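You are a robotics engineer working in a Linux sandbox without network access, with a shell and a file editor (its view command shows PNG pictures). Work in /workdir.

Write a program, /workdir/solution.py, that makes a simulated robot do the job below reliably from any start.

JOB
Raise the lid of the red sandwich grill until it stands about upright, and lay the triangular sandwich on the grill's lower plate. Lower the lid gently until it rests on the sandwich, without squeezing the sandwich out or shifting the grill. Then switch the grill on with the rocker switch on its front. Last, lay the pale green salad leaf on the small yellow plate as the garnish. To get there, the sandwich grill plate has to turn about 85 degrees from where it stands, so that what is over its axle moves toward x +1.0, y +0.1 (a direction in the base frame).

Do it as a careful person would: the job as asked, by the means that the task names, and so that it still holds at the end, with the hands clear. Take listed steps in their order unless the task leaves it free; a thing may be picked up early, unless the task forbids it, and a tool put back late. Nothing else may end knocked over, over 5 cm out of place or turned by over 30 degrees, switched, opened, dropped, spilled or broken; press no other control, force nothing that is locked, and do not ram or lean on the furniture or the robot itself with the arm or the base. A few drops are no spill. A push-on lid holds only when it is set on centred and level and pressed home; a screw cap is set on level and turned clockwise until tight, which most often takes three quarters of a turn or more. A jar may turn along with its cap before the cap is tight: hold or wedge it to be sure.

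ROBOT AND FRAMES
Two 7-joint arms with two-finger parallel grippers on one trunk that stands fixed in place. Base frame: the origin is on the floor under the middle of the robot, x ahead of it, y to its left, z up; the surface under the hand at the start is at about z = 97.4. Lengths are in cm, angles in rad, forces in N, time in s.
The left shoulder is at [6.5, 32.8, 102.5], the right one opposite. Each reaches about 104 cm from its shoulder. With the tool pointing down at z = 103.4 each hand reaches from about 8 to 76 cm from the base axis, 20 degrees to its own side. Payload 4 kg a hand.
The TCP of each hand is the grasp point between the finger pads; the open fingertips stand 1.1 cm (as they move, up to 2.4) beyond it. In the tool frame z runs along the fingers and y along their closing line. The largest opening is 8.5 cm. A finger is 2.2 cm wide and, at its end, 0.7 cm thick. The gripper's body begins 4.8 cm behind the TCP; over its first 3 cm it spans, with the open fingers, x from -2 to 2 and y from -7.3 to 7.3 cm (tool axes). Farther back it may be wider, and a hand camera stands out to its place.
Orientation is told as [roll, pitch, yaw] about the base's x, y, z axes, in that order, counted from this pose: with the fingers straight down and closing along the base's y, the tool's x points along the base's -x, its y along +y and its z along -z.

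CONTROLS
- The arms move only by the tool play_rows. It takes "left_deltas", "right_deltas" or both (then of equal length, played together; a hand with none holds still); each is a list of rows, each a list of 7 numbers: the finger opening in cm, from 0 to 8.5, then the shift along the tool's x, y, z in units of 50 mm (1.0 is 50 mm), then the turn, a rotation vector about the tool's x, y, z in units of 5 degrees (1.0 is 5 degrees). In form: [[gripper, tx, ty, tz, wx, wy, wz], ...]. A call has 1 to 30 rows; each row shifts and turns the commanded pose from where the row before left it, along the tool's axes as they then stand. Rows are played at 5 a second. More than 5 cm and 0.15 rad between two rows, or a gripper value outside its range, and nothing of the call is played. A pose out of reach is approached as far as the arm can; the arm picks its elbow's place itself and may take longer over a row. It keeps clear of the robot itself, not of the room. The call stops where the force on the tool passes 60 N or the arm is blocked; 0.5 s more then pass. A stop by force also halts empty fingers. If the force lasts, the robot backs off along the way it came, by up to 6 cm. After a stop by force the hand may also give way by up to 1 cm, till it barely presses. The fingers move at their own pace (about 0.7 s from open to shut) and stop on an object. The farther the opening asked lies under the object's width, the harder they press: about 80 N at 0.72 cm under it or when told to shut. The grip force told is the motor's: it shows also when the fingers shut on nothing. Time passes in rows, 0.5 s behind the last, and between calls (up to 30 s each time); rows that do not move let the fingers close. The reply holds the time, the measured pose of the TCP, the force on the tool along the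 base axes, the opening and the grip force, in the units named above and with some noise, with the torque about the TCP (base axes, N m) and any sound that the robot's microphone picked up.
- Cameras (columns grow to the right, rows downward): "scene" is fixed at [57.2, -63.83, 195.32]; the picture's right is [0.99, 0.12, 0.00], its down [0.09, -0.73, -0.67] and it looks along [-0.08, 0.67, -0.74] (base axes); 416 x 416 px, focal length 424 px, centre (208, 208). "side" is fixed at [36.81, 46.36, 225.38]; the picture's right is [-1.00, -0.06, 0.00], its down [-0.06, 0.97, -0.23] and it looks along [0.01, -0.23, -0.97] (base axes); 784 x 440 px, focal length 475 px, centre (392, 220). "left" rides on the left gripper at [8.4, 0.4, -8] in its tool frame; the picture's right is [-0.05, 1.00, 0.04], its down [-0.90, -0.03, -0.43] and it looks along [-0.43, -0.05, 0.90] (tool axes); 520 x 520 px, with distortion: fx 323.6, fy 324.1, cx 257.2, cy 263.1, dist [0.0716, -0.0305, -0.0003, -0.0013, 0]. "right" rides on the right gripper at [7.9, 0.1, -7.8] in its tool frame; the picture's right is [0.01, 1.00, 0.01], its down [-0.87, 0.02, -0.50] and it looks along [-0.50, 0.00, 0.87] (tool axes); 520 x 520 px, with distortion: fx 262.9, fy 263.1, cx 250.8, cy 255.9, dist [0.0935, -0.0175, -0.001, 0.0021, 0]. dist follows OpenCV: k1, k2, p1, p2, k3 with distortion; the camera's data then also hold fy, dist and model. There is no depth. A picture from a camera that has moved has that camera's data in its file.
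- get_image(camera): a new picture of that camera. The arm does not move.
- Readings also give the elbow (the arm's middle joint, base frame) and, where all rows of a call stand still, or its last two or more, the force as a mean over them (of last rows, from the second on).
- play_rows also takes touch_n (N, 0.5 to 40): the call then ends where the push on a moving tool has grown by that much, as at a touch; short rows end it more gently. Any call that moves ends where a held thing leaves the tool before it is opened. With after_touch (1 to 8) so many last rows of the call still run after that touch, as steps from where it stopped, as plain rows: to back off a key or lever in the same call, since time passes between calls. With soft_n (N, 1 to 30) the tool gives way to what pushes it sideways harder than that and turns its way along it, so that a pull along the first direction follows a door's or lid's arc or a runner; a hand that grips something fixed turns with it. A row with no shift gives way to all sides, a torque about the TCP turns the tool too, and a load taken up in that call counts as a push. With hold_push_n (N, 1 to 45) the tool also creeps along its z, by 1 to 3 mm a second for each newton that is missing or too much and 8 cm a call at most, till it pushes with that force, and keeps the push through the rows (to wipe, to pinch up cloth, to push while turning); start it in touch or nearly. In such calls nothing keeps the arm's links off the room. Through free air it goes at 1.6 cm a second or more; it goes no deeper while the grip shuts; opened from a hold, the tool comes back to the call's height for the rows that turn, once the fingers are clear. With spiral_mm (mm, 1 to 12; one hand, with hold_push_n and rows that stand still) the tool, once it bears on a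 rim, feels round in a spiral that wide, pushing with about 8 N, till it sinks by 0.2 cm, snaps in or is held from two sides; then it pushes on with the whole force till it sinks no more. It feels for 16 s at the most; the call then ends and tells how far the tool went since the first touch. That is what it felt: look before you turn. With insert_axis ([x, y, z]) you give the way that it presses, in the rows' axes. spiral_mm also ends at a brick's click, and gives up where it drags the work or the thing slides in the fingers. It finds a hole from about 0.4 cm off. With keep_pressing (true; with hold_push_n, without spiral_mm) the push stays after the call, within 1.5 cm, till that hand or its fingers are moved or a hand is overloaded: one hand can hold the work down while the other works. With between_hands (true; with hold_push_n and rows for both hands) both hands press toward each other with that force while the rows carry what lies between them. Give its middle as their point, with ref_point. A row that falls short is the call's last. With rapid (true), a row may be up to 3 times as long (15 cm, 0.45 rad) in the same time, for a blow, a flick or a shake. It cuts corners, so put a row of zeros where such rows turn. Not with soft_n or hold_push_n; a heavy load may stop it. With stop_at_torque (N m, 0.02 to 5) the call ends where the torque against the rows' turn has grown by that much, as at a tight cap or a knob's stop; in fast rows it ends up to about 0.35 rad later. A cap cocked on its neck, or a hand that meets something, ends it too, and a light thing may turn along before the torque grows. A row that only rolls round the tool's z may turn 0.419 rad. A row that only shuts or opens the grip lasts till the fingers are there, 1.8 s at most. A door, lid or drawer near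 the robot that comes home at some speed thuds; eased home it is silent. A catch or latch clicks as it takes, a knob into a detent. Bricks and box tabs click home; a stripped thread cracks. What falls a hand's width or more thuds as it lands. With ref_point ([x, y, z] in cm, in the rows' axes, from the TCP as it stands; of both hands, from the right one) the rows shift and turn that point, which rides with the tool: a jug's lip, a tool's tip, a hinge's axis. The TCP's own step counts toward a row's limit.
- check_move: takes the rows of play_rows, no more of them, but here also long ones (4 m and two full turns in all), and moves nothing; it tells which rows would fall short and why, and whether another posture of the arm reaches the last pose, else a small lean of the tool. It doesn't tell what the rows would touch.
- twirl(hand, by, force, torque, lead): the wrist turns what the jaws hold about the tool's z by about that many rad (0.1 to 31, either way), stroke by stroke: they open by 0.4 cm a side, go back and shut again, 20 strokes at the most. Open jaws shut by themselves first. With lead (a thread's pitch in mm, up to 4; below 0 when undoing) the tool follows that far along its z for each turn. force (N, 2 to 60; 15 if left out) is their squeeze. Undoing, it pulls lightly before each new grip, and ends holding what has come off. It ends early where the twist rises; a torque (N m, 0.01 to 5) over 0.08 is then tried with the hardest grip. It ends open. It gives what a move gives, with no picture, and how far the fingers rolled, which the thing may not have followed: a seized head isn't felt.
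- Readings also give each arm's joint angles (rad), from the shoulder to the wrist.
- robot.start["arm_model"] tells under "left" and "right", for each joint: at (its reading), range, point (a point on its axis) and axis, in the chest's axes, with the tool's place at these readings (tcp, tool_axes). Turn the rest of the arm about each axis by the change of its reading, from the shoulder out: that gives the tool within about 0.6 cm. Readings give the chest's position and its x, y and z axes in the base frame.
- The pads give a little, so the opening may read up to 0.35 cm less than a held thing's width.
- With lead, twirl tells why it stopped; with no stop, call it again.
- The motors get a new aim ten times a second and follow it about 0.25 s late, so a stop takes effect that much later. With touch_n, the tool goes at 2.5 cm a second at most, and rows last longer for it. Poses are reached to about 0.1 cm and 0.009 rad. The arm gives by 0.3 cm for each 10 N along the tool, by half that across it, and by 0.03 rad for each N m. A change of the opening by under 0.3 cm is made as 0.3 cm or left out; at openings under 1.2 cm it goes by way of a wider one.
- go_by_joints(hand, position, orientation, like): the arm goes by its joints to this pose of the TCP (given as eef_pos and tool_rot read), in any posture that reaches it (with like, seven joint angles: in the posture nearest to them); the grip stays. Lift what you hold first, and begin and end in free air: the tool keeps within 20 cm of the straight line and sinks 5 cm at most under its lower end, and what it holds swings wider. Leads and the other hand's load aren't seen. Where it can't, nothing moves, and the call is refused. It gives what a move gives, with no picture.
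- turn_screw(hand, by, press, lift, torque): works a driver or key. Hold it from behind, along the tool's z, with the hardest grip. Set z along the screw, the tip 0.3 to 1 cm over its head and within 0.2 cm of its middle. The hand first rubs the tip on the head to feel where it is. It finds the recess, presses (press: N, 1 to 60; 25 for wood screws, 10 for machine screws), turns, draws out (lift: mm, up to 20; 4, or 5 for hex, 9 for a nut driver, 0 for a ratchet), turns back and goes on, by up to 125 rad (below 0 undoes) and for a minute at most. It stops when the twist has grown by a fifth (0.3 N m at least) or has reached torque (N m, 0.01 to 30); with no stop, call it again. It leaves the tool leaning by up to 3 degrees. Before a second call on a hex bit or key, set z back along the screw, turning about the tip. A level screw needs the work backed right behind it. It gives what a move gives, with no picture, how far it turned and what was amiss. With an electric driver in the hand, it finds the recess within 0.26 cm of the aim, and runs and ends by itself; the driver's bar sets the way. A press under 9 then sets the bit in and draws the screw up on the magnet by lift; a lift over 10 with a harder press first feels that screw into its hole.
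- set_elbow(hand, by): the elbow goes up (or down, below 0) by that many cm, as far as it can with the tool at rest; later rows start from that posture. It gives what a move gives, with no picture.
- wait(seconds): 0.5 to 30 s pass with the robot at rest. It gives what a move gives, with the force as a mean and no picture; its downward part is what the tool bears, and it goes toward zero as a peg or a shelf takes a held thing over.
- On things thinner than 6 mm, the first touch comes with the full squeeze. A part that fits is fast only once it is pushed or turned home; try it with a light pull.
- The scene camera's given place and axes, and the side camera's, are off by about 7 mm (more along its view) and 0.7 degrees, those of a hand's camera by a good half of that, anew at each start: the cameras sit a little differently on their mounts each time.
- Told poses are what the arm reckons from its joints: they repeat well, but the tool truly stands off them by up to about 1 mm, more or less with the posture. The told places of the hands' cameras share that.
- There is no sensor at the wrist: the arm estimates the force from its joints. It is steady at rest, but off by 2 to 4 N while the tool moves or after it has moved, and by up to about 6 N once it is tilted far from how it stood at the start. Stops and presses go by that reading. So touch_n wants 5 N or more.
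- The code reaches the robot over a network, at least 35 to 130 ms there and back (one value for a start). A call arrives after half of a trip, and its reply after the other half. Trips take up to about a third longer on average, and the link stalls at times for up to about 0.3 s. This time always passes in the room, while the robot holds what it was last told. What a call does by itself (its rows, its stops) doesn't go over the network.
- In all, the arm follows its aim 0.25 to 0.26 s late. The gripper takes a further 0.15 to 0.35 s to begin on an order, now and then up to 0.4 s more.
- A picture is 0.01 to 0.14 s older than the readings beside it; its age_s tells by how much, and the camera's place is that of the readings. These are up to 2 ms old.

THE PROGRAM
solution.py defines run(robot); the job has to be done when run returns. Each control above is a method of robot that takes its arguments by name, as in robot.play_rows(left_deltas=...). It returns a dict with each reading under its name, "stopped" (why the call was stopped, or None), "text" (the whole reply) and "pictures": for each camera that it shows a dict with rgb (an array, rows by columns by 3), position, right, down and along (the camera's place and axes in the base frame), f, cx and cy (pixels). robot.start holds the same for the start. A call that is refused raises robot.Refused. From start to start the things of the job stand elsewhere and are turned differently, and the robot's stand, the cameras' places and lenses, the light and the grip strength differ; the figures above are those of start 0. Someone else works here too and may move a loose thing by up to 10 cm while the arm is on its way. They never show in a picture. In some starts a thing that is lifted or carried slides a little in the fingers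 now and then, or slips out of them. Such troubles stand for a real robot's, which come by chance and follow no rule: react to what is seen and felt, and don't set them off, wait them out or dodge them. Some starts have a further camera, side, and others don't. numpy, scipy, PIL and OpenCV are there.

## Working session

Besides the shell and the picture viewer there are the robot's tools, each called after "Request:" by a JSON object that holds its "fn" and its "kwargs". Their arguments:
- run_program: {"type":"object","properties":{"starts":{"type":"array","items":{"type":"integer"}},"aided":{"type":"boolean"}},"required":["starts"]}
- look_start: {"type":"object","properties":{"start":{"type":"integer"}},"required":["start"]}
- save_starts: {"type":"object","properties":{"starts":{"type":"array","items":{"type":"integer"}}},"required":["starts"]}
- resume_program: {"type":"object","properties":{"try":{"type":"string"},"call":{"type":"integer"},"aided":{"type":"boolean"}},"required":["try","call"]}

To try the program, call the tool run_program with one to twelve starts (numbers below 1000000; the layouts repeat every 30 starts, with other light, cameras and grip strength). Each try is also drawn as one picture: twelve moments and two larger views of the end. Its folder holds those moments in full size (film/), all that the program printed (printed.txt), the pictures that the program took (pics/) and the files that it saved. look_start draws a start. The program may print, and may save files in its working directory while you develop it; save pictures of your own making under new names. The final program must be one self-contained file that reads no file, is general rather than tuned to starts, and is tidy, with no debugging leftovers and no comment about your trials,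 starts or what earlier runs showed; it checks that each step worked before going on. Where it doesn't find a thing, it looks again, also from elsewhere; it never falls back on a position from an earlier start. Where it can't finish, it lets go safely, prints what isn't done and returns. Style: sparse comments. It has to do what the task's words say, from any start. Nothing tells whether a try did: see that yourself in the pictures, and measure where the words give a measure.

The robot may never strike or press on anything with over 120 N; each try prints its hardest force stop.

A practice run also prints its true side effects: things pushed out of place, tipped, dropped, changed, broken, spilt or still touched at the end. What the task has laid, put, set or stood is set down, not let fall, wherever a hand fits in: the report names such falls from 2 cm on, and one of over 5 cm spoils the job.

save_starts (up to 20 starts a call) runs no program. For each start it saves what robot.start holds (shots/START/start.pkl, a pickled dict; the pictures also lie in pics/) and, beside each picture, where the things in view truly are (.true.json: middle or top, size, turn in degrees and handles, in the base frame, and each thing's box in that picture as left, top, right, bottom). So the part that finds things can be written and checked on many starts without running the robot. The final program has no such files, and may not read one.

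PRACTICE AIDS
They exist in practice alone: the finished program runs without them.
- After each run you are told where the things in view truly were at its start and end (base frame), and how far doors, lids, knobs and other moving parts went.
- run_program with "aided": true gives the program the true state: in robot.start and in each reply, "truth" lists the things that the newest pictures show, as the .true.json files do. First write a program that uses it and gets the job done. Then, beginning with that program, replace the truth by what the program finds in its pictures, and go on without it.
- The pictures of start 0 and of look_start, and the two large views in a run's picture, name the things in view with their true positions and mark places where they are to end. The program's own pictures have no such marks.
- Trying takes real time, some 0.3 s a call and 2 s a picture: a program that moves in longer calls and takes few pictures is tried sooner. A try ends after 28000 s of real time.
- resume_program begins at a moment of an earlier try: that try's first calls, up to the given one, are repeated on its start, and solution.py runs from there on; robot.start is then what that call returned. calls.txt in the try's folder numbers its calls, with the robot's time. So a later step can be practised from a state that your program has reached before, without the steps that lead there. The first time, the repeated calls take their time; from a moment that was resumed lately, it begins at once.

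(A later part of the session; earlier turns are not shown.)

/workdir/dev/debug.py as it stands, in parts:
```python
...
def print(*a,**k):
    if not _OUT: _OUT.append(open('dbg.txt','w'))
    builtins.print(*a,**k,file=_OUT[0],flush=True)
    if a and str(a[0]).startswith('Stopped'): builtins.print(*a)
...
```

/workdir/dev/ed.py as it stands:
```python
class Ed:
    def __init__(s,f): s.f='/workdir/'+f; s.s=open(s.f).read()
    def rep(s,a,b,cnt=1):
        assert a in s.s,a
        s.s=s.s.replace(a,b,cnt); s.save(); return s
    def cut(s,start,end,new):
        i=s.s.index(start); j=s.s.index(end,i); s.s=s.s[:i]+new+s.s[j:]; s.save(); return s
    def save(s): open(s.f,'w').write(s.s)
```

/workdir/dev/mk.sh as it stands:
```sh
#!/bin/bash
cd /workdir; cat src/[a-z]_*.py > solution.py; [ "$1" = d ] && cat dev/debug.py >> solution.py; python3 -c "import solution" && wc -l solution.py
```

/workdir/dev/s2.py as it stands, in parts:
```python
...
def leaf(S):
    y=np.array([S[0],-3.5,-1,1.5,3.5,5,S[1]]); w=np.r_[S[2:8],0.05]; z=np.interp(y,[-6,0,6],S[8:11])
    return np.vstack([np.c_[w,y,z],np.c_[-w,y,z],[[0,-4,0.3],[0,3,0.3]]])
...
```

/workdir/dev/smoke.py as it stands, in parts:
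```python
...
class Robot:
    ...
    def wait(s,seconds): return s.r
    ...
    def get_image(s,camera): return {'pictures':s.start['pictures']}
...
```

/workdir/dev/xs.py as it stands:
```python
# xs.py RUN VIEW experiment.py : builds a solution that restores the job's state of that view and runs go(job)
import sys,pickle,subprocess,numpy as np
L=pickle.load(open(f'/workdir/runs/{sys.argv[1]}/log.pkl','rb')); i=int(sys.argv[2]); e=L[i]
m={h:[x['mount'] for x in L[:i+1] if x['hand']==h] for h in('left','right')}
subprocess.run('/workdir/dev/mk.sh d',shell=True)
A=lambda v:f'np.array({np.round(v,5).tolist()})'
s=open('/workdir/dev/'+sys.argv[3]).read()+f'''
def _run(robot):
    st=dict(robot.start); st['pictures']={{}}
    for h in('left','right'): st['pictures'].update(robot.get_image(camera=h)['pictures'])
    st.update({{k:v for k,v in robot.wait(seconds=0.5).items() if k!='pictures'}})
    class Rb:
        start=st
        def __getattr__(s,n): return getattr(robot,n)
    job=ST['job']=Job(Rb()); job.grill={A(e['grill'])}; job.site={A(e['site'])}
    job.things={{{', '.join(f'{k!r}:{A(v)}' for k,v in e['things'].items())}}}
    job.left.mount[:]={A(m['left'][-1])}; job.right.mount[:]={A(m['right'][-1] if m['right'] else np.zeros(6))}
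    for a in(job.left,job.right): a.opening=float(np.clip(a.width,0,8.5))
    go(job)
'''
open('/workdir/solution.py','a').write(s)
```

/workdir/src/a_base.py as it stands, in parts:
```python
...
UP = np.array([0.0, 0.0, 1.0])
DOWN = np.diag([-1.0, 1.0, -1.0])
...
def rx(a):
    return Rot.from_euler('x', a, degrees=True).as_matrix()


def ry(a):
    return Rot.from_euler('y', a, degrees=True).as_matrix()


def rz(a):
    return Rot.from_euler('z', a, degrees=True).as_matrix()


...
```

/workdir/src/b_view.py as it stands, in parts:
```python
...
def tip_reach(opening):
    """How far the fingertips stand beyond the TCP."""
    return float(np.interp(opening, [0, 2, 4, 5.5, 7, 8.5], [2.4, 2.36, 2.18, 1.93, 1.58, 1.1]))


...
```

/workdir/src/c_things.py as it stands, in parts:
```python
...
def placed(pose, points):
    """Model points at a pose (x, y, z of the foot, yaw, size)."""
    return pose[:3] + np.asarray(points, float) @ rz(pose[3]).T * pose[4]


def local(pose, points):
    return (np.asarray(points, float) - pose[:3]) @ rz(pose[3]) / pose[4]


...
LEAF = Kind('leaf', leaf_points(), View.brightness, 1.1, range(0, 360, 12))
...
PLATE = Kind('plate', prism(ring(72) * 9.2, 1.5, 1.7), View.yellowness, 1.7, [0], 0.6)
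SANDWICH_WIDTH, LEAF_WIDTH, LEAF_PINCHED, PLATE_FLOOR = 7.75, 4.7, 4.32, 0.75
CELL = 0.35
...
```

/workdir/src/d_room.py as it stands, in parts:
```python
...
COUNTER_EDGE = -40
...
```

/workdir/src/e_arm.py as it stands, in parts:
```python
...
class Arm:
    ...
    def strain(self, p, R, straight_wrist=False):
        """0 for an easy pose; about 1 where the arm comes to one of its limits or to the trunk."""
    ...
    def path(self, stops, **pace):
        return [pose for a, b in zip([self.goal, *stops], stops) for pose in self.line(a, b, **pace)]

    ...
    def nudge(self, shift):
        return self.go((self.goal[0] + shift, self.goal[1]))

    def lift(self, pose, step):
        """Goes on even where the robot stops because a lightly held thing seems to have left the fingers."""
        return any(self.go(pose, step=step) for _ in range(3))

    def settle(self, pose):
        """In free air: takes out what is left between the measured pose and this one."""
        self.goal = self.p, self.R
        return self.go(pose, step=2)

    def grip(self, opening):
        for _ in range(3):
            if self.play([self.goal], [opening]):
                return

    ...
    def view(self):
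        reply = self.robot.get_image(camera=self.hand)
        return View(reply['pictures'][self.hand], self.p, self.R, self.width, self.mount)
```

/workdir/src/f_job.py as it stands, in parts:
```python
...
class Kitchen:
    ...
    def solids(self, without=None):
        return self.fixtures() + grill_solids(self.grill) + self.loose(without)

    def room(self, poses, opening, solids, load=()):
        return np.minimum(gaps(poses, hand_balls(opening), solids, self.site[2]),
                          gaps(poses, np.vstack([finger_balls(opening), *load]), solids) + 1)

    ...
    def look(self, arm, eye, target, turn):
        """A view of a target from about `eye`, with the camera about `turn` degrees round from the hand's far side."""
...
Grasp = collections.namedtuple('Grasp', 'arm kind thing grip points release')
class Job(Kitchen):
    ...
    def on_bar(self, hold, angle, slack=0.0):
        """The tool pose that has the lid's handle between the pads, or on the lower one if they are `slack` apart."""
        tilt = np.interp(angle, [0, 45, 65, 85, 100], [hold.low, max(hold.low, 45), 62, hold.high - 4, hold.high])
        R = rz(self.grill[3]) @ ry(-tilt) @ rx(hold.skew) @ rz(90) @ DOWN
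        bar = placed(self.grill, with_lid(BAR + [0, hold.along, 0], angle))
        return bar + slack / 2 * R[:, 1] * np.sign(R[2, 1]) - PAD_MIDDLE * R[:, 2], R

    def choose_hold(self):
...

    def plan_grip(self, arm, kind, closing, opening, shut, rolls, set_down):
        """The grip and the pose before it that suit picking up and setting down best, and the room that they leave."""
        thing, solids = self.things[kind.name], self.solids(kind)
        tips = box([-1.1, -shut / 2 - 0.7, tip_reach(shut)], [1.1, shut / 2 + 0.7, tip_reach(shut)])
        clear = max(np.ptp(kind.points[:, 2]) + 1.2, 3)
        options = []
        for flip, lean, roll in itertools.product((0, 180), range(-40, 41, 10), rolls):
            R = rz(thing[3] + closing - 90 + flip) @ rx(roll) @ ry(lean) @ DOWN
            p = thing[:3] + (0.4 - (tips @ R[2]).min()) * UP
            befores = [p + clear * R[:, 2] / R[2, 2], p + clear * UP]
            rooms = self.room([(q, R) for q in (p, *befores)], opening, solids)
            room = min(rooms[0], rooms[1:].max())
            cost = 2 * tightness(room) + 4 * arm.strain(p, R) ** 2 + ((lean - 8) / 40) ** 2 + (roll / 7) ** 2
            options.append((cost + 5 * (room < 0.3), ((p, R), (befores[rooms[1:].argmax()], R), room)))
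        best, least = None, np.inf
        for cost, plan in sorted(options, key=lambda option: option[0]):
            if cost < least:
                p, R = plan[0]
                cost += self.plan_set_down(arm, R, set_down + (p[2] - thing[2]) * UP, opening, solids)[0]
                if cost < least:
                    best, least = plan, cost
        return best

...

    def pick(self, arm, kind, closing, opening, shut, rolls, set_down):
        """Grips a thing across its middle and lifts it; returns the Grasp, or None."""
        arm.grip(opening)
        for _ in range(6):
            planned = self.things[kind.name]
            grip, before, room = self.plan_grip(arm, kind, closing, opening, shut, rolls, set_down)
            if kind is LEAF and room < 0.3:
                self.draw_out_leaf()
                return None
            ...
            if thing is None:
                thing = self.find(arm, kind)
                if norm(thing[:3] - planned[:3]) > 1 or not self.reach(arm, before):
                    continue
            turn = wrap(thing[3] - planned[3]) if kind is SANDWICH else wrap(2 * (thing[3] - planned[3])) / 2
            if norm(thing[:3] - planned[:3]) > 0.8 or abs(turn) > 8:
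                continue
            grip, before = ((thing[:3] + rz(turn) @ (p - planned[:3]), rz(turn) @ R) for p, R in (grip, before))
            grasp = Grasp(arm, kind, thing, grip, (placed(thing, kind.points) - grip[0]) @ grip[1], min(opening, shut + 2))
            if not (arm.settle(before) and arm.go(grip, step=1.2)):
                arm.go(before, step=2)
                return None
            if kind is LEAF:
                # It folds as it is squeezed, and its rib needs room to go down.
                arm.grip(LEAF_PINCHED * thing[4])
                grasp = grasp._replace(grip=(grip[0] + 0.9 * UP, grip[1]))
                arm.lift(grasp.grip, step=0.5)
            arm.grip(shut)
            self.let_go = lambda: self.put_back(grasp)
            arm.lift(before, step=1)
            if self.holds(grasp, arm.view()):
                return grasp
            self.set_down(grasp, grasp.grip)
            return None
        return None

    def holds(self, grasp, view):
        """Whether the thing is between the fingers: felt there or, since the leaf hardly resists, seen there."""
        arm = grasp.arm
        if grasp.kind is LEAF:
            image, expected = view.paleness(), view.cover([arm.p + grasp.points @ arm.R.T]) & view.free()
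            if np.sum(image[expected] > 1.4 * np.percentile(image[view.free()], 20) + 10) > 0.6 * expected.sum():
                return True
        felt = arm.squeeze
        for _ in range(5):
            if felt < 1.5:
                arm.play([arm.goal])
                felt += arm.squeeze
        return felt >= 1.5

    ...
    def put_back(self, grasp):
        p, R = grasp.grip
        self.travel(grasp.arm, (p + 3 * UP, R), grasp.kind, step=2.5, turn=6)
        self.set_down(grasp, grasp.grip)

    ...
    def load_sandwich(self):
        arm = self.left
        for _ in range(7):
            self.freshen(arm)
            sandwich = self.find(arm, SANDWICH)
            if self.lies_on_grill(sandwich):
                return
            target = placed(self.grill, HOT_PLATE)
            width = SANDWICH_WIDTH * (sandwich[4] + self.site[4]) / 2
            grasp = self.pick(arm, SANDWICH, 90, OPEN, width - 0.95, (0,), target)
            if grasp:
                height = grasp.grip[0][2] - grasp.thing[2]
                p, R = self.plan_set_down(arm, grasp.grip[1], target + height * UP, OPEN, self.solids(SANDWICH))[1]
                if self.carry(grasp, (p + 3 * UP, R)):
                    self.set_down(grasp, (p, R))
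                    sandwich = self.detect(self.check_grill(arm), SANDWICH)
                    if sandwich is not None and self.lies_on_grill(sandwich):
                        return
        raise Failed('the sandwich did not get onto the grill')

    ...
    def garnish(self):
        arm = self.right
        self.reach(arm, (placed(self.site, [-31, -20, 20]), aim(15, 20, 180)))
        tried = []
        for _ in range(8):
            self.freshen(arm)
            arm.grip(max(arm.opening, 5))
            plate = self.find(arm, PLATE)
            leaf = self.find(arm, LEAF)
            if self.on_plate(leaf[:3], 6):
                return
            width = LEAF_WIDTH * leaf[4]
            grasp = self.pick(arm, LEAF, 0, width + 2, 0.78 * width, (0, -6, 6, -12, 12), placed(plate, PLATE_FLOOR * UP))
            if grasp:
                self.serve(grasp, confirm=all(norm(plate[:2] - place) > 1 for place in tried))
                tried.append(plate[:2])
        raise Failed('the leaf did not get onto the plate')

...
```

View /workdir/pics/s.png

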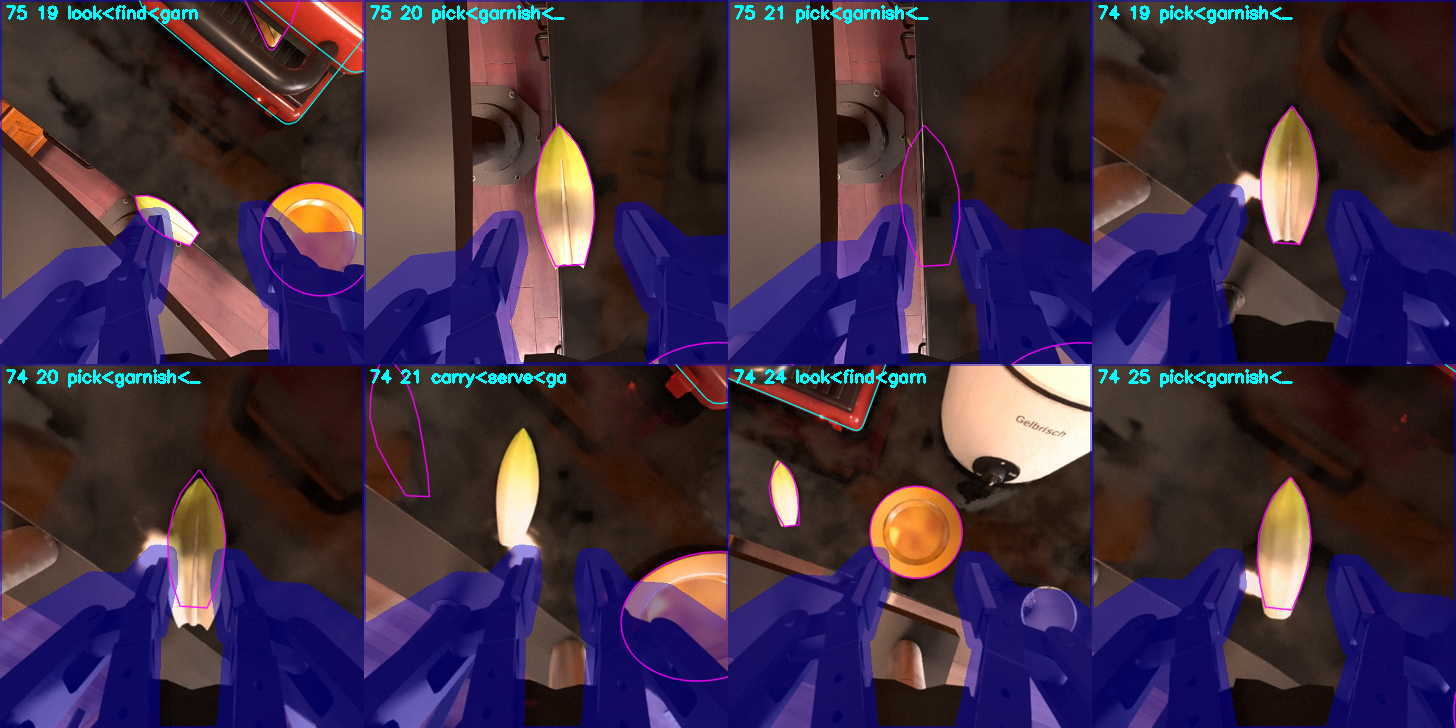

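```bash
cd /workdir && cat > dev/x_lf.py <<'E'

def LF(job):
    t=ST['truth']['endive leaf']; return np.array(t['centre']),t.get('yaw'),t.get('tilt')
def note(job,tag):
    a=job.right; c,y,t=LF(job)
    print('##',tag,'cmd%.2f w%.2f sq%.1f Fz%.1f tip%.2f lf%.2f rel%.2f tilt%s'%(a.opening,a.width,a.squeeze,a.force[2],a.p[2]-tip_reach(a.width)-job.site[2],c[2]-job.site[2],c[2]-a.p[2]+tip_reach(a.width),t),'LEFT' if a.stopped else '')
def over(job,h,o=6):
    a=job.right; c,y,t=LF(job)
    R=min((rz(y-90+f)@DOWN for f in(0,180)),key=lambda R:a.strain(c,R))
    p=np.r_[c[:2],job.site[2]+2.2+h]
    a.grip(o); a.go((p+3*UP,R),step=2); a.settle((p+3*UP,R)); a.view(); a.go((p,R),step=1.2); return p,R
def go(job):
    a=job.right; a.view(); print(ST['truth']['endive leaf'])
    p,R=over(job,0.3); a.grip(4.4); a.go((p+8*job.inward,R),step=0.7); a.grip(6); a.nudge(3*UP)
    for h in (0.6,0.2):
        p,R=over(job,h); note(job,'down')
        if h<0.3:
            a.grip(4.8)
            for i in range(6): a.nudge(-0.1*UP); note(job,'feel')
            a.go((p,R))
        for o in np.arange(4.4,1.6,-0.31):
            a.grip(o); note(job,'close')
            for i in range(3):
                if a.squeeze>1.8: a.nudge(0.25*UP); note(job,'  rise')
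            if a.squeeze>5: break
        for i in range(3): a.nudge(0.7*UP); note(job,'lift')
        a.view()
        c=LF(job)[0]; a.nudge(-(c[2]-job.site[2]-0.9)*UP); a.grip(6); note(job,'open'); a.nudge(3*UP)
E
grep -n get_image runs/034_start75/calls.txt | sed -n 21p; python3 dev/xs.py 034_start75 20 x_lf.py
```

```text
119:119 227.1 s get_image
1384 solution.py
```

Request:
{"fn": "resume_program", "kwargs": {"try": "034_start75", "call": 119, "aided": true}}

```text
start 75: the program ran to its end; ended at 308 s after 85 calls; force stops 0; side effects: none; picture: runs/035_start75/film.png
truly, at the start (base frame, cm): sandwich grill plate middle [62.7, 12.7, 97.0], turned to -0.0 degrees (shut 0.0, open 100.0); sandwich middle [34.1, 38.8, 90.3], turned -106.0 degrees; endive leaf middle [32.1, 0.7, 88.8], turned 1.0 degrees; used plate middle [45.2, -17.0, 89.1], turned -151.0 degrees; toaster oven temperature dial middle [49.6, 41.8, 106.5], turned to 0.0 degrees (shut 0.0, open 270.0); toaster oven timer dial middle [49.6, 41.8, 97.1], turned to 0.0 degrees (shut 0.0, open 270.0); rice cup middle [51.8, -40.2, 92.2], turned -94.0 degrees; rice cooker heat dial middle [56.6, -24.6, 93.1], turned to 210.0 degrees (shut 210.0, open 0.0); toaster oven door middle [48.4, 62.9, 101.9], turned to -0.0 degrees (shut 0.0, open 88.0); rice cooker lid middle [69.0, -23.1, 108.7], turned -83.0 degrees; bread roll middle [38.7, 59.0, 90.4]; popping corn cup middle [61.6, -45.9, 92.2], turned -132.0 degrees; rice cooker middle [69.0, -23.1, 97.2], turned -83.0 degrees; sandwich grill middle [64.9, 13.0, 91.4], turned -83.0 degrees; can cupboard drawer middle [47.0, 26.7, 74.3], slid to 0.0 (shut 0.0, open 39.0); popcorn bowl middle [60.4, -63.4, 92.0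], turned -112.0 degrees
truly, at the end (base frame, cm): sandwich grill plate middle [63.5, 12.8, 99.8], turned to 11.9 degrees (shut 0.0, open 100.0); sandwich middle [62.8, 11.4, 95.5]; endive leaf middle [37.2, 2.3, 88.8], turned 31.0 degrees; used plate middle [45.2, -17.0, 89.1], turned -151.0 degrees; toaster oven temperature dial middle [49.6, 41.8, 106.5], turned to 0.0 degrees (shut 0.0, open 270.0); sandwich grill middle [65.0, 13.0, 91.4], turned -83.0 degrees; toaster oven door middle [48.4, 62.9, 101.9], turned to -0.0 degrees (shut 0.0, open 88.0); toaster oven timer dial middle [49.6, 41.8, 97.1], turned to 0.0 degrees (shut 0.0, open 270.0); rice cooker heat dial middle [56.6, -24.6, 93.1], turned to 210.0 degrees (shut 210.0, open 0.0); can cupboard drawer middle [47.0, 26.7, 74.3], slid to 0.0 (shut 0.0, open 39.0); bread roll middle [38.8, 58.9, 90.7], turned -70.0 degrees; rice cooker middle [69.0, -23.1, 97.2], turned -83.0 degrees; bagel middle [31.7, 74.2, 89.9], turned -24.0 degrees; rice cooker lid middle [69.0, -23.1, 108.7], turned -83.0 degrees; rice cup middle [51.8, -40.2, 92.2], turned -94.0 degrees
truly, parts that move: sandwich grill plate turns from 0 (shut) to 100 (open) degrees: -0 at the start, -0 to 100 on the way, 11.9 at the end; toaster oven temperature dial turns from 0 (shut) to 270 (open) degrees: 0 at the start, 0 to 0 on the way, 0 at the end; toaster oven timer dial turns from 0 (shut) to 270 (open) degrees: 0 at the start, 0 to 0 on the way, 0 at the end; rice cooker heat dial turns from 210 (shut) to 0 (open) degrees: 210 at the start, 210 to 210 on the way, 210 at the end; toaster oven door turns from 0 (shut) to 88 (open) degrees: -0 at the start, -0 to -0 on the way, -0 at the end; can cupboard drawer slides from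 0 (shut) to 390 (open) mm: 0 at the start, 0 to 0 on the way, 0 at the end; sandwich grill switch turns from -7 (shut) to 7 (open) degrees: 7 at the start, 7 to 7 on the way, 7 at the end
```

```bash
cd /workdir && grep -E "^##|^\{|Error" runs/035_start75/dbg.txt | cut -c1-260
```

```text
{'name': 'endive leaf', 'centre': [31.4, 0.7, 88.8], 'size': [4.1, 11.0, 1.5], 'yaw': 9.0, 'tilt': 0, 'foot_top_z': [87.8, 89.7]}
## down cmd6.00 w6.01 sq0.1 Fz-0.1 tip0.94 lf0.63 rel-0.31 tilt0 
## close cmd4.40 w4.39 sq0.0 Fz0.8 tip0.60 lf0.63 rel0.02 tilt0 
## close cmd4.09 w4.12 sq0.4 Fz1.2 tip0.58 lf0.63 rel0.05 tilt0 
## close cmd3.78 w3.93 sq5.0 Fz5.9 tip0.80 lf0.73 rel-0.07 tilt0 
##   rise cmd3.78 w4.00 sq4.8 Fz3.9 tip1.20 lf0.73 rel-0.47 tilt0 LEFT
##   rise cmd3.78 w3.87 sq3.0 Fz1.9 tip1.28 lf0.73 rel-0.56 tilt0 
##   rise cmd3.78 w3.80 sq0.3 Fz0.5 tip1.50 lf0.83 rel-0.67 tilt0 
## close cmd3.47 w3.48 sq2.2 Fz1.2 tip1.57 lf0.83 rel-0.74 tilt0 
##   rise cmd3.47 w3.41 sq0.6 Fz0.1 tip1.67 lf0.93 rel-0.75 tilt1 
## close cmd3.16 w3.20 sq1.8 Fz1.4 tip1.77 lf0.93 rel-0.85 tilt0 
## close cmd2.85 w2.92 sq3.0 Fz4.1 tip1.85 lf0.93 rel-0.92 tilt0 
##   rise cmd2.85 w2.83 sq1.1 Fz2.6 tip1.96 lf0.93 rel-1.03 tilt0 
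## close cmd2.54 w2.56 sq2.7 Fz6.9 tip2.13 lf0.93 rel-1.20 tilt0 
##   rise cmd2.54 w2.44 sq0.0 Fz1.6 tip2.12 lf0.63 rel-1.49 tilt0 
## close cmd2.23 w2.16 sq0.0 Fz1.1 tip2.08 lf0.63 rel-1.45 tilt0 
## close cmd1.92 w1.85 sq0.2 Fz1.3 tip2.06 lf0.63 rel-1.44 tilt0 
## close cmd1.61 w1.56 sq0.0 Fz1.3 tip2.06 lf0.63 rel-1.43 tilt0 
## lift cmd1.61 w1.56 sq0.0 Fz0.8 tip2.78 lf0.63 rel-2.15 tilt0 
## lift cmd1.61 w1.56 sq0.1 Fz-0.3 tip3.46 lf0.63 rel-2.83 tilt0 
## lift cmd1.61 w1.56 sq0.1 Fz0.7 tip4.20 lf0.63 rel-3.57 tilt0 
## open cmd6.00 w5.95 sq0.1 Fz-0.1 tip4.99 lf0.63 rel-4.36 tilt0 
## down cmd6.00 w5.95 sq0.0 Fz1.7 tip0.50 lf0.63 rel0.12 tilt0 
## feel cmd4.80 w4.76 sq0.1 Fz0.9 tip0.21 lf0.63 rel0.41 tilt0 
## feel cmd4.80 w4.76 sq0.0 Fz0.6 tip0.09 lf0.63 rel0.53 tilt0 
## feel cmd4.80 w4.76 sq0.3 Fz2.4 tip0.07 lf0.63 rel0.55 tilt0 
## feel cmd4.80 w4.80 sq0.3 Fz2.6 tip0.08 lf0.63 rel0.55 tilt0 
## feel cmd4.80 w4.80 sq0.3 Fz4.7 tip0.07 lf0.63 rel0.56 tilt0 
## feel cmd4.80 w4.80 sq0.2 Fz6.1 tip0.07 lf0.63 rel0.56 tilt0 
## close cmd4.40 w4.36 sq0.1 Fz0.7 tip0.27 lf0.63 rel0.36 tilt0 
## close cmd4.09 w4.12 sq1.0 Fz1.6 tip0.25 lf0.63 rel0.38 tilt0 
## close cmd3.78 w3.87 sq4.0 Fz4.3 tip0.43 lf0.73 rel0.29 tilt0 
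##   rise cmd3.78 w3.80 sq1.4 Fz1.8 tip0.49 lf0.73 rel0.24 tilt0 
## close cmd3.47 w3.45 sq0.9 Fz2.4 tip0.41 lf0.93 rel0.52 tilt2 
## close cmd3.16 w3.31 sq3.4 Fz3.7 tip0.53 lf1.03 rel0.49 tilt6 
##   rise cmd3.16 w3.20 sq0.9 Fz1.4 tip0.63 lf1.03 rel0.39 tilt11 
## close cmd2.85 w2.96 sq3.5 Fz3.1 tip0.73 lf1.13 rel0.39 tilt15 
##   rise cmd2.85 w2.96 sq3.6 Fz0.5 tip0.83 lf1.13 rel0.29 tilt15 
##   rise cmd2.85 w2.96 sq3.2 Fz0.5 tip1.12 lf1.43 rel0.30 tilt15 
##   rise cmd2.85 w2.96 sq3.3 Fz-0.3 tip1.38 lf1.73 rel0.34 tilt15 
## close cmd2.54 w2.72 sq4.1 Fz-0.4 tip1.36 lf1.63 rel0.27 tilt29 
##   rise cmd2.54 w2.72 sq4.4 Fz1.4 tip1.59 lf1.83 rel0.24 tilt29 
##   rise cmd2.54 w2.72 sq4.2 Fz0.9 tip1.80 lf2.03 rel0.23 tilt29 
##   rise cmd2.54 w2.72 sq4.3 Fz0.9 tip2.08 lf2.33 rel0.25 tilt29 
## close cmd2.23 w2.31 sq1.7 Fz1.0 tip2.05 lf1.93 rel-0.13 tilt49 
## close cmd1.92 w1.89 sq2.0 Fz0.9 tip2.02 lf1.73 rel-0.30 tilt52 
##   rise cmd1.92 w1.89 sq1.9 Fz0.1 tip2.27 lf1.93 rel-0.35 tilt52 
##   rise cmd1.92 w1.89 sq1.8 Fz0.5 tip2.51 lf2.23 rel-0.29 tilt52 
## close cmd1.61 w1.60 sq1.9 Fz0.5 tip2.51 lf2.13 rel-0.38 tilt53 
##   rise cmd1.61 w1.60 sq2.5 Fz0.6 tip2.75 lf2.43 rel-0.32 tilt53 
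##   rise cmd1.61 w1.60 sq2.6 Fz1.3 tip3.02 lf2.63 rel-0.39 tilt53 
##   rise cmd1.61 w1.60 sq2.3 Fz-0.5 tip3.29 lf2.93 rel-0.36 tilt53 
## lift cmd1.61 w1.60 sq2.6 Fz0.0 tip3.99 lf3.63 rel-0.36 tilt53 
## lift cmd1.61 w1.60 sq2.3 Fz-0.3 tip4.66 lf4.33 rel-0.33 tilt53 
## lift cmd1.61 w1.60 sq2.3 Fz-0.2 tip5.44 lf5.03 rel-0.41 tilt53 
## open cmd6.00 w6.01 sq0.1 Fz0.2 tip2.39 lf0.63 rel-1.76 tilt0 
```

```bash
cd /workdir && python3 - <<'E'
import sys; sys.path.insert(0,'dev')
from ed import Ed
e=Ed('src/f_job.py')
e.cut('''            grasp = Grasp(arm, kind, thing, grip,''','''            self.let_go = lambda: self.put_back(grasp)''','''            if not (arm.settle(before) and arm.go(grip, step=1.2)):
                arm.go(before, step=2)
                return None
            if kind is LEAF:
                shift = self.pinch_leaf(grip, thing)
                thing, grip, before = thing + [*shift, 0, 0], (grip[0] + shift, grip[1]), (before[0] + shift, before[1])
            else:
                arm.grip(shut)
            grasp = Grasp(arm, kind, thing, grip, (placed(thing, kind.points) - grip[0]) @ grip[1], min(opening, shut + 2))
''')
e.rep('''    def holds(self, grasp, view):''','''    def pinch_leaf(self, grip, leaf):
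        """Grips the leaf's edges with the fingertips right on the counter, and draws it in from the counter's edge.

        Returns how far it was drawn.
        """
        arm, (p, R), width = self.right, grip, LEAF_WIDTH * leaf[4]
        arm.grip(width + 0.6)
        arm.go((p - 0.75 * UP, R), step=0.3)
        arm.go((np.r_[p[:2], arm.p[2] + 0.17], R))
        for share in (0.93, 0.85, LEAF_FOLDED):
            arm.grip(share * width)
            # It folds as it is squeezed, and its rib needs room to go down.
            if arm.squeeze > 1.8:
                arm.nudge(0.25 * UP)
        needed = max(0, COUNTER_EDGE + 7 - local(self.site, leaf[:3])[0])
        for shift in np.outer([1, 0.5] if needed else [], needed * self.inward):
            if self.room([(p + shift, R)], width, self.solids(LEAF))[0] > 1:
                arm.lift((p + shift + 0.3 * UP, R), step=0.8)
                return shift
        return np.zeros(3)

    def holds(self, grasp, view):''')
e.rep('''        if grasp.kind is LEAF:
            arm.grip(LEAF_PINCHED * grasp.thing[4])
            arm.go((pose[0] - 0.75 * UP, pose[1]), step=0.4)
''','')
e.rep("def plan_grip(self, arm, kind, closing, opening, shut, rolls, set_down)","def plan_grip(self, arm, kind, closing, opening, shut, most_lean, set_down)")
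e.rep('''        for flip, lean, roll in itertools.product((0, 180), range(-40, 41, 10), rolls):
            R = rz(thing[3] + closing - 90 + flip) @ rx(roll) @ ry(lean) @ DOWN''','''        for flip, lean in itertools.product((0, 180), range(-most_lean, most_lean + 1, 10)):
            R = rz(thing[3] + closing - 90 + flip) @ ry(lean) @ DOWN''')
e.rep("((lean - 8) / 40) ** 2 + (roll / 7) ** 2","((lean - 4) / most_lean) ** 2")
e.rep("def pick(self, arm, kind, closing, opening, shut, rolls, set_down)","def pick(self, arm, kind, closing, opening, shut, most_lean, set_down)")
e.rep("opening, shut, rolls, set_down)","opening, shut, most_lean, set_down)")
e.rep("width - 0.95, (0,), target","width - 0.95, 40, target")
e.rep("0.78 * width, (0, -6, 6, -12, 12), placed","LEAF_FOLDED * width, 30, placed")
Ed('src/c_things.py').rep("LEAF_PINCHED, PLATE_FLOOR = 7.75, 4.7, 4.32, 0.75","LEAF_FOLDED, PLATE_FLOOR = 7.75, 4.7, 0.77, 0.75")
E
dev/mk.sh && python3 dev/smoke.py
python3 - <<'E'
import glob,re,os
for d in sorted(glob.glob('/workdir/runs/02[459]*')+glob.glob('/workdir/runs/03[034]*')):
    o=[]
    for w in ('rais','let_'):
        L=[re.search(r' w(\S+)/(\S+) F \[(.*?)\].*bar\S+,(\S+)',l) for l in open(d+'/dbg.txt') if 'swing<'+w in l]
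        L=[m for m in L if m]
        if L: o.append('sq%.0f>%.0f z%s>%s Fz%.0f'%(float(L[0][2]),max(float(m[2]) for m in L),L[0][4],L[-1][4],float(L[-2][3].split()[2])))
    print(d[14:],*o,sep=' | ')
E
grep -n "127\.\|12[3-8]\.[0-9] s" runs/034_start76/calls.txt | cut -c1-200; ls runs/034_start76/film
```

```text
1328 solution.py
Stopped: the leaf did not get onto the plate. Not done: laying the leaf on the plate.
calls 168
024_start41 | sq22>22 z0.6>0.2 Fz0 | sq21>22 z0.8>1.1 Fz7
024_start42 | sq30>31 z0.7>0.3 Fz-0 | sq19>19 z0.4>0.5 Fz-8
024_start43 | sq16>17 z0.7>1.3 Fz-4 | sq16>17 z0.7>0.8 Fz4
024_start44 | sq17>22 z0.4>-0.9 Fz6 | sq17>21 z0.5>0.8 Fz7
024_start45 | sq23>24 z0.4>-0.2 Fz1 | sq23>24 z0.6>0.4 Fz4
024_start46 | sq22>22 z0.7>1.1 Fz-6 | sq20>20 z0.3>0.1 Fz-8
024_start47 | sq20>21 z0.5>0.1 Fz0 | sq16>17 z0.4>0.8 Fz5
024_start48 | sq19>19 z0.7>1.4 Fz-6 | sq18>18 z0.5>0.5 Fz-5
025_start49 | sq22>23 z0.6>0.9 Fz-4 | sq22>22 z0.3>-0.1 Fz-9
025_start50 | sq19>20 z0.5>0.1 Fz1 | sq19>20 z0.8>0.8 Fz6
025_start51 | sq18>18 z0.5>0.1 Fz2 | sq17>18 z0.9>0.9 Fz8
025_start53 | sq18>19 z0.7>0.1 Fz3 | sq17>17 z0.5>0.3 Fz-7
025_start55 | sq16>18 z0.8>-0.2 Fz-4 | sq16>17 z0.1>0.2 Fz-9
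025_start56 | sq18>19 z0.9>1.6 Fz-8 | sq19>20 z0.7>0.9 Fz1
025_start57 | sq22>23 z0.5>-0.3 Fz2 | sq22>22 z0.7>0.6 Fz3
025_start67 | sq20>21 z0.5>-0.3 Fz-6 | sq19>20 z0.2>0.0 Fz-4
029_start55 | sq16>17 z0.8>-0.2 Fz-3 | sq16>17 z0.3>0.2 Fz-3
029_start6 | sq14>15 z1.0>1.5 Fz-8 | sq22>23 z0.5>0.7 Fz-10
029_start61 | sq21>22 z0.9>1.6 Fz-9 | sq21>22 z0.5>0.3 Fz-7
029_start68 | sq17>21 z0.6>-0.1 Fz0 | sq21>22 z0.5>0.9 Fz2
029_start70 | sq21>22 z0.9>1.7 Fz-8 | sq20>20 z0.4>0.2 Fz-12
029_start84 | sq19>19 z1.1>2.3 Fz-7 | sq18>19 z0.7>-0.2 Fz-10
030_start55 | sq17>17 z0.9>-0.1 Fz-4 | sq17>17 z0.3>0.1 Fz-9
030_start6 | sq14>15 z1.0>1.5 Fz-8 | sq22>23 z0.6>0.7 Fz-8
030_start62 | sq18>18 z0.8>0.6 Fz-1 | sq18>18 z0.8>0.9 Fz3
030_start63 | sq17>18 z1.0>1.2 Fz-4 | sq15>15 z0.6>0.7 Fz-7
030_start64 | sq16>20 z0.6>-0.5 Fz3 | sq16>20 z0.7>0.9 Fz5
030_start65 | sq19>20 z0.6>0.2 Fz-1 | sq19>20 z0.8>0.8 Fz5
033_start29 | sq19>20 z0.6>0.1 Fz-0 | sq18>19 z0.2>-0.6 Fz-6
033_start3 | sq18>20 z0.5>-0.2 Fz7 | sq19>20 z0.6>0.9 Fz11
033_start50 | sq20>20 z0.5>0.2 Fz-2 | sq19>19 z0.4>0.3 Fz-6
033_start55 | sq16>17 z0.7>-0.2 Fz-3 | sq16>17 z0.5>0.3 Fz-3
033_start8 | sq16>17 z0.2>-0.9 Fz5 | sq16>16 z0.8>1.0 Fz10
033_start84 | sq19>19 z1.1>2.1 Fz-11 | sq18>18 z0.6>-0.1 Fz-9
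034_start71 | sq24>25 z0.7>0.4 Fz1 | sq23>24 z0.7>0.9 Fz6
034_start72 | sq20>22 z0.7>0.0 Fz6 | sq20>21 z0.7>1.4 Fz8
034_start73 | sq19>20 z0.7>0.5 Fz1 | sq19>19 z0.5>0.2 Fz-9
034_start74 | sq19>20 z0.4>-0.4 Fz6 | sq19>20 z0.6>0.8 Fz10
034_start75 | sq19>19 z0.5>0.1 Fz6 | sq19>19 z0.6>1.0 Fz8
034_start76 | sq25>26 z0.7>1.5 Fz-6 | sq25>78 z0.4>-0.5 Fz-8
034_start77 | sq17>17 z0.3>-0.7 Fz6 | sq16>17 z0.6>0.6 Fz8
034_start84 | sq20>20 z0.7>1.7 Fz-8 | sq18>19 z0.3>-0.6 Fz-12
66:66 123.2 s play_rows
67:67 124.5 s play_rows
68:68 126.9 s play_rows
69:69 127.7 s play_rows
70:70 128.5 s play_rows
00_0s.png
01_25s.png
02_38s.png
03_54s.png
04_76s.png
05_88s.png
06_106s.png
07_121s.png
08_142s.png
09_173s.png
10_195s.png
11_222s.png
```

```bash
cd /workdir && cat > dev/x_76.py <<'E'

def go(job):
    a=job.left; r=a.robot.wait(seconds=0.5); print(r['text'])
    job.grill=np.r_[job.grill[:5],100]; hold=job.choose_hold()
    p,R=job.on_bar(hold,66); print('rot err tool axes',Rot.from_matrix(R.T@a.R).as_rotvec(degrees=True),a.p-p)
    a.view(); a.robot.get_image(camera='scene')
    for n in ('sandwich grill','sandwich grill plate'): print(ST['truth'].get(n))
    job.look(job.right,a.p+[-6,-32,2],a.p,0)
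E
grep -n "VIEW\|choose_hold" runs/034_start76/dbg.txt | sed -n 10,16p; python3 dev/xs.py 034_start76 10 x_76.py
```

```text
70:  VIEW 8 pick<load_sandwich<_run_co
73:  VIEW 9 carry<load_sandwich<_run_c
79:  VIEW 10 look<look_at_grill<check_g
84:* choose_hold Hold(along=0, skew=0, low=42, high=90)
105:  VIEW 11 look<look_at_grill<check_g
112:  VIEW 12 look<look_at_grill<check_g
117:  VIEW 13 look<look_at_grill<survey<
1401 solution.py
```

Request:
{"fn": "resume_program", "kwargs": {"try": "034_start76", "call": 67, "aided": true}}

```text
start 76: the program ran to its end; ended at 132 s after 8 calls; force stops 0; side effects: grill lid is still touched; picture: runs/036_start76/film.png
truly, at the start (base frame, cm): sandwich grill plate middle [62.0, 9.1, 106.8], turned to -0.0 degrees (shut 0.0, open 100.0); sandwich middle [38.3, 38.2, 99.3], turned 176.0 degrees; sandwich grill switch middle [50.5, -3.2, 99.9], turned to -7.0 degrees (shut -7.0, open 7.0); endive leaf middle [36.7, -0.5, 97.6], turned -34.0 degrees; used plate middle [35.6, -20.3, 98.0], turned 2.0 degrees; toaster oven temperature dial middle [49.7, 42.4, 117.4], turned to 0.0 degrees (shut 0.0, open 270.0); toaster oven timer dial middle [49.7, 42.4, 106.9], turned to 0.0 degrees (shut 0.0, open 270.0); rice cooker heat dial middle [52.4, -31.8, 102.5], turned to 210.0 degrees (shut 210.0, open 0.0); rice cup middle [35.1, -49.5, 101.5], turned -74.0 degrees; rice cooker lid middle [66.2, -31.1, 119.8], turned -87.0 degrees; rice cooker middle [66.2, -31.1, 107.0], turned -87.0 degrees; popping corn cup middle [48.1, -60.8, 101.5], turned -68.0 degrees; bread roll middle [34.5, 62.9, 99.4]; can cupboard drawer middle [45.6, 25.9, 81.6], slid to 0.0 (shut 0.0, open 43.3); toaster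 oven door middle [50.0, 65.8, 112.2], turned to -0.0 degrees (shut 0.0, open 88.0); sandwich grill middle [64.5, 9.3, 100.5], turned -87.0 degrees
truly, at the end (base frame, cm): sandwich grill plate middle [72.7, 9.7, 119.0], turned to 65.1 degrees (shut 0.0, open 100.0); sandwich middle [61.7, 10.4, 105.5]; sandwich grill switch middle [50.5, -3.1, 99.9], turned to -7.0 degrees (shut -7.0, open 7.0); endive leaf middle [36.7, -0.5, 97.6], turned -34.0 degrees; used plate middle [35.6, -20.3, 98.0], turned 2.0 degrees; rice cooker lid middle [66.2, -31.1, 119.8], turned -87.0 degrees; sandwich grill middle [64.5, 9.2, 100.5], turned -87.0 degrees; sandwich grill plug middle [91.9, -3.2, 116.6], turned -87.0 degrees; rice cooker middle [66.2, -31.1, 107.0], turned -87.0 degrees; toaster oven plug middle [90.1, 32.9, 116.6], turned -87.0 degrees; rice cooker heat dial middle [52.4, -31.8, 102.5], turned to 210.0 degrees (shut 210.0, open 0.0); toaster oven temperature dial middle [49.7, 42.4, 117.4], turned to 0.0 degrees (shut 0.0, open 270.0); sandwich grill cord middle [85.9, -1.0, 101.2]
truly, parts that move: sandwich grill plate turns from 0 (shut) to 100 (open) degrees: -0 at the start, -0 to 100 on the way, 65.1 at the end; sandwich grill switch turns from -7 (shut) to 7 (open) degrees: -7 at the start, -7 to -7 on the way, -7 at the end; toaster oven temperature dial turns from 0 (shut) to 270 (open) degrees: 0 at the start, 0 to 0 on the way, 0 at the end; toaster oven timer dial turns from 0 (shut) to 270 (open) degrees: 0 at the start, 0 to 0 on the way, 0 at the end; rice cooker heat dial turns from 210 (shut) to 0 (open) degrees: 210 at the start, 210 to 210 on the way, 210 at the end; can cupboard drawer slides from 0 (shut) to 433 (open) mm: 0 at the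 start, 0 to 0 on the way, 0 at the end; toaster oven door turns from 0 (shut) to 88 (open) degrees: -0 at the start, -0 to -0 on the way, -0 at the end
```

```bash
cd /workdir && grep -v "^right_\|^chest" runs/036_start76/dbg.txt | cut -c1-300; python3 - <<'E'
import glob,cv2,numpy as np
f=sorted(glob.glob('/workdir/runs/036_start76/pics/*.png'))[-3:]; print(f)
cv2.imwrite('/workdir/pics/s.png',np.hstack([cv2.resize(cv2.imread(x),(520,520)) for x in f]))
E
```

```text
time: 126.8
left_eef_pos: [65.37, 9.35, 133.98]
left_tool_rot: [-1.132, -0.005, 1.625]
left_force: [8.2, -1.8, -7.8]
left_mean force: [8.22, -1.8, -7.61]
left_moment: [0.05, -0.42, 0.5]
left_width: 2.81
left_gripper_force: 78.3
left_joint angles: [0.445, 0.232, -0.318, 1.234, 0.995, 0.956, 0.513]
left_elbow: [14.8, 29.39, 143.52]
* choose_hold Hold(along=0, skew=0, low=42, high=90)
rot err tool axes [ 1.66 -0.11  0.27] [ 0.53  0.08 -0.73]
  VIEW 0 _run<_run_code<_run_module
{'name': 'sandwich grill', 'centre': [64.5, 9.2, 100.5], 'size': [31.9, 27.9, 7.1], 'yaw': -87.0, 'tilt': 0, 'foot_top_z': [96.9, 104.1]}
{'name': 'sandwich grill plate', 'centre': [72.7, 9.7, 119.0], 'handles': [[64.8, 9.3, 134.1]], 'moves': 'turns', 'axis': [-0.05, 1.0, 0.0], 'pivot': [76.9, 9.9, 104.5], 'now': 65.1, 'shut_open': [0.0, 100.0]}
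 132 r travel<look<_run<_run_code  [ 58.1  -11.54 135.48] e [ 0.02 -0.14  0.02] w8.51/0.1 F [1.1 0.9 1.3] q [ 0.   0.   0.1  1.7 -1.6  1.   0.1]
  VIEW 1 look<_run<_run_code<_run_m
['/workdir/runs/036_start76/pics/091_left.png', '/workdir/runs/036_start76/pics/092_scene.png', '/workdir/runs/036_start76/pics/094_right.png']
```

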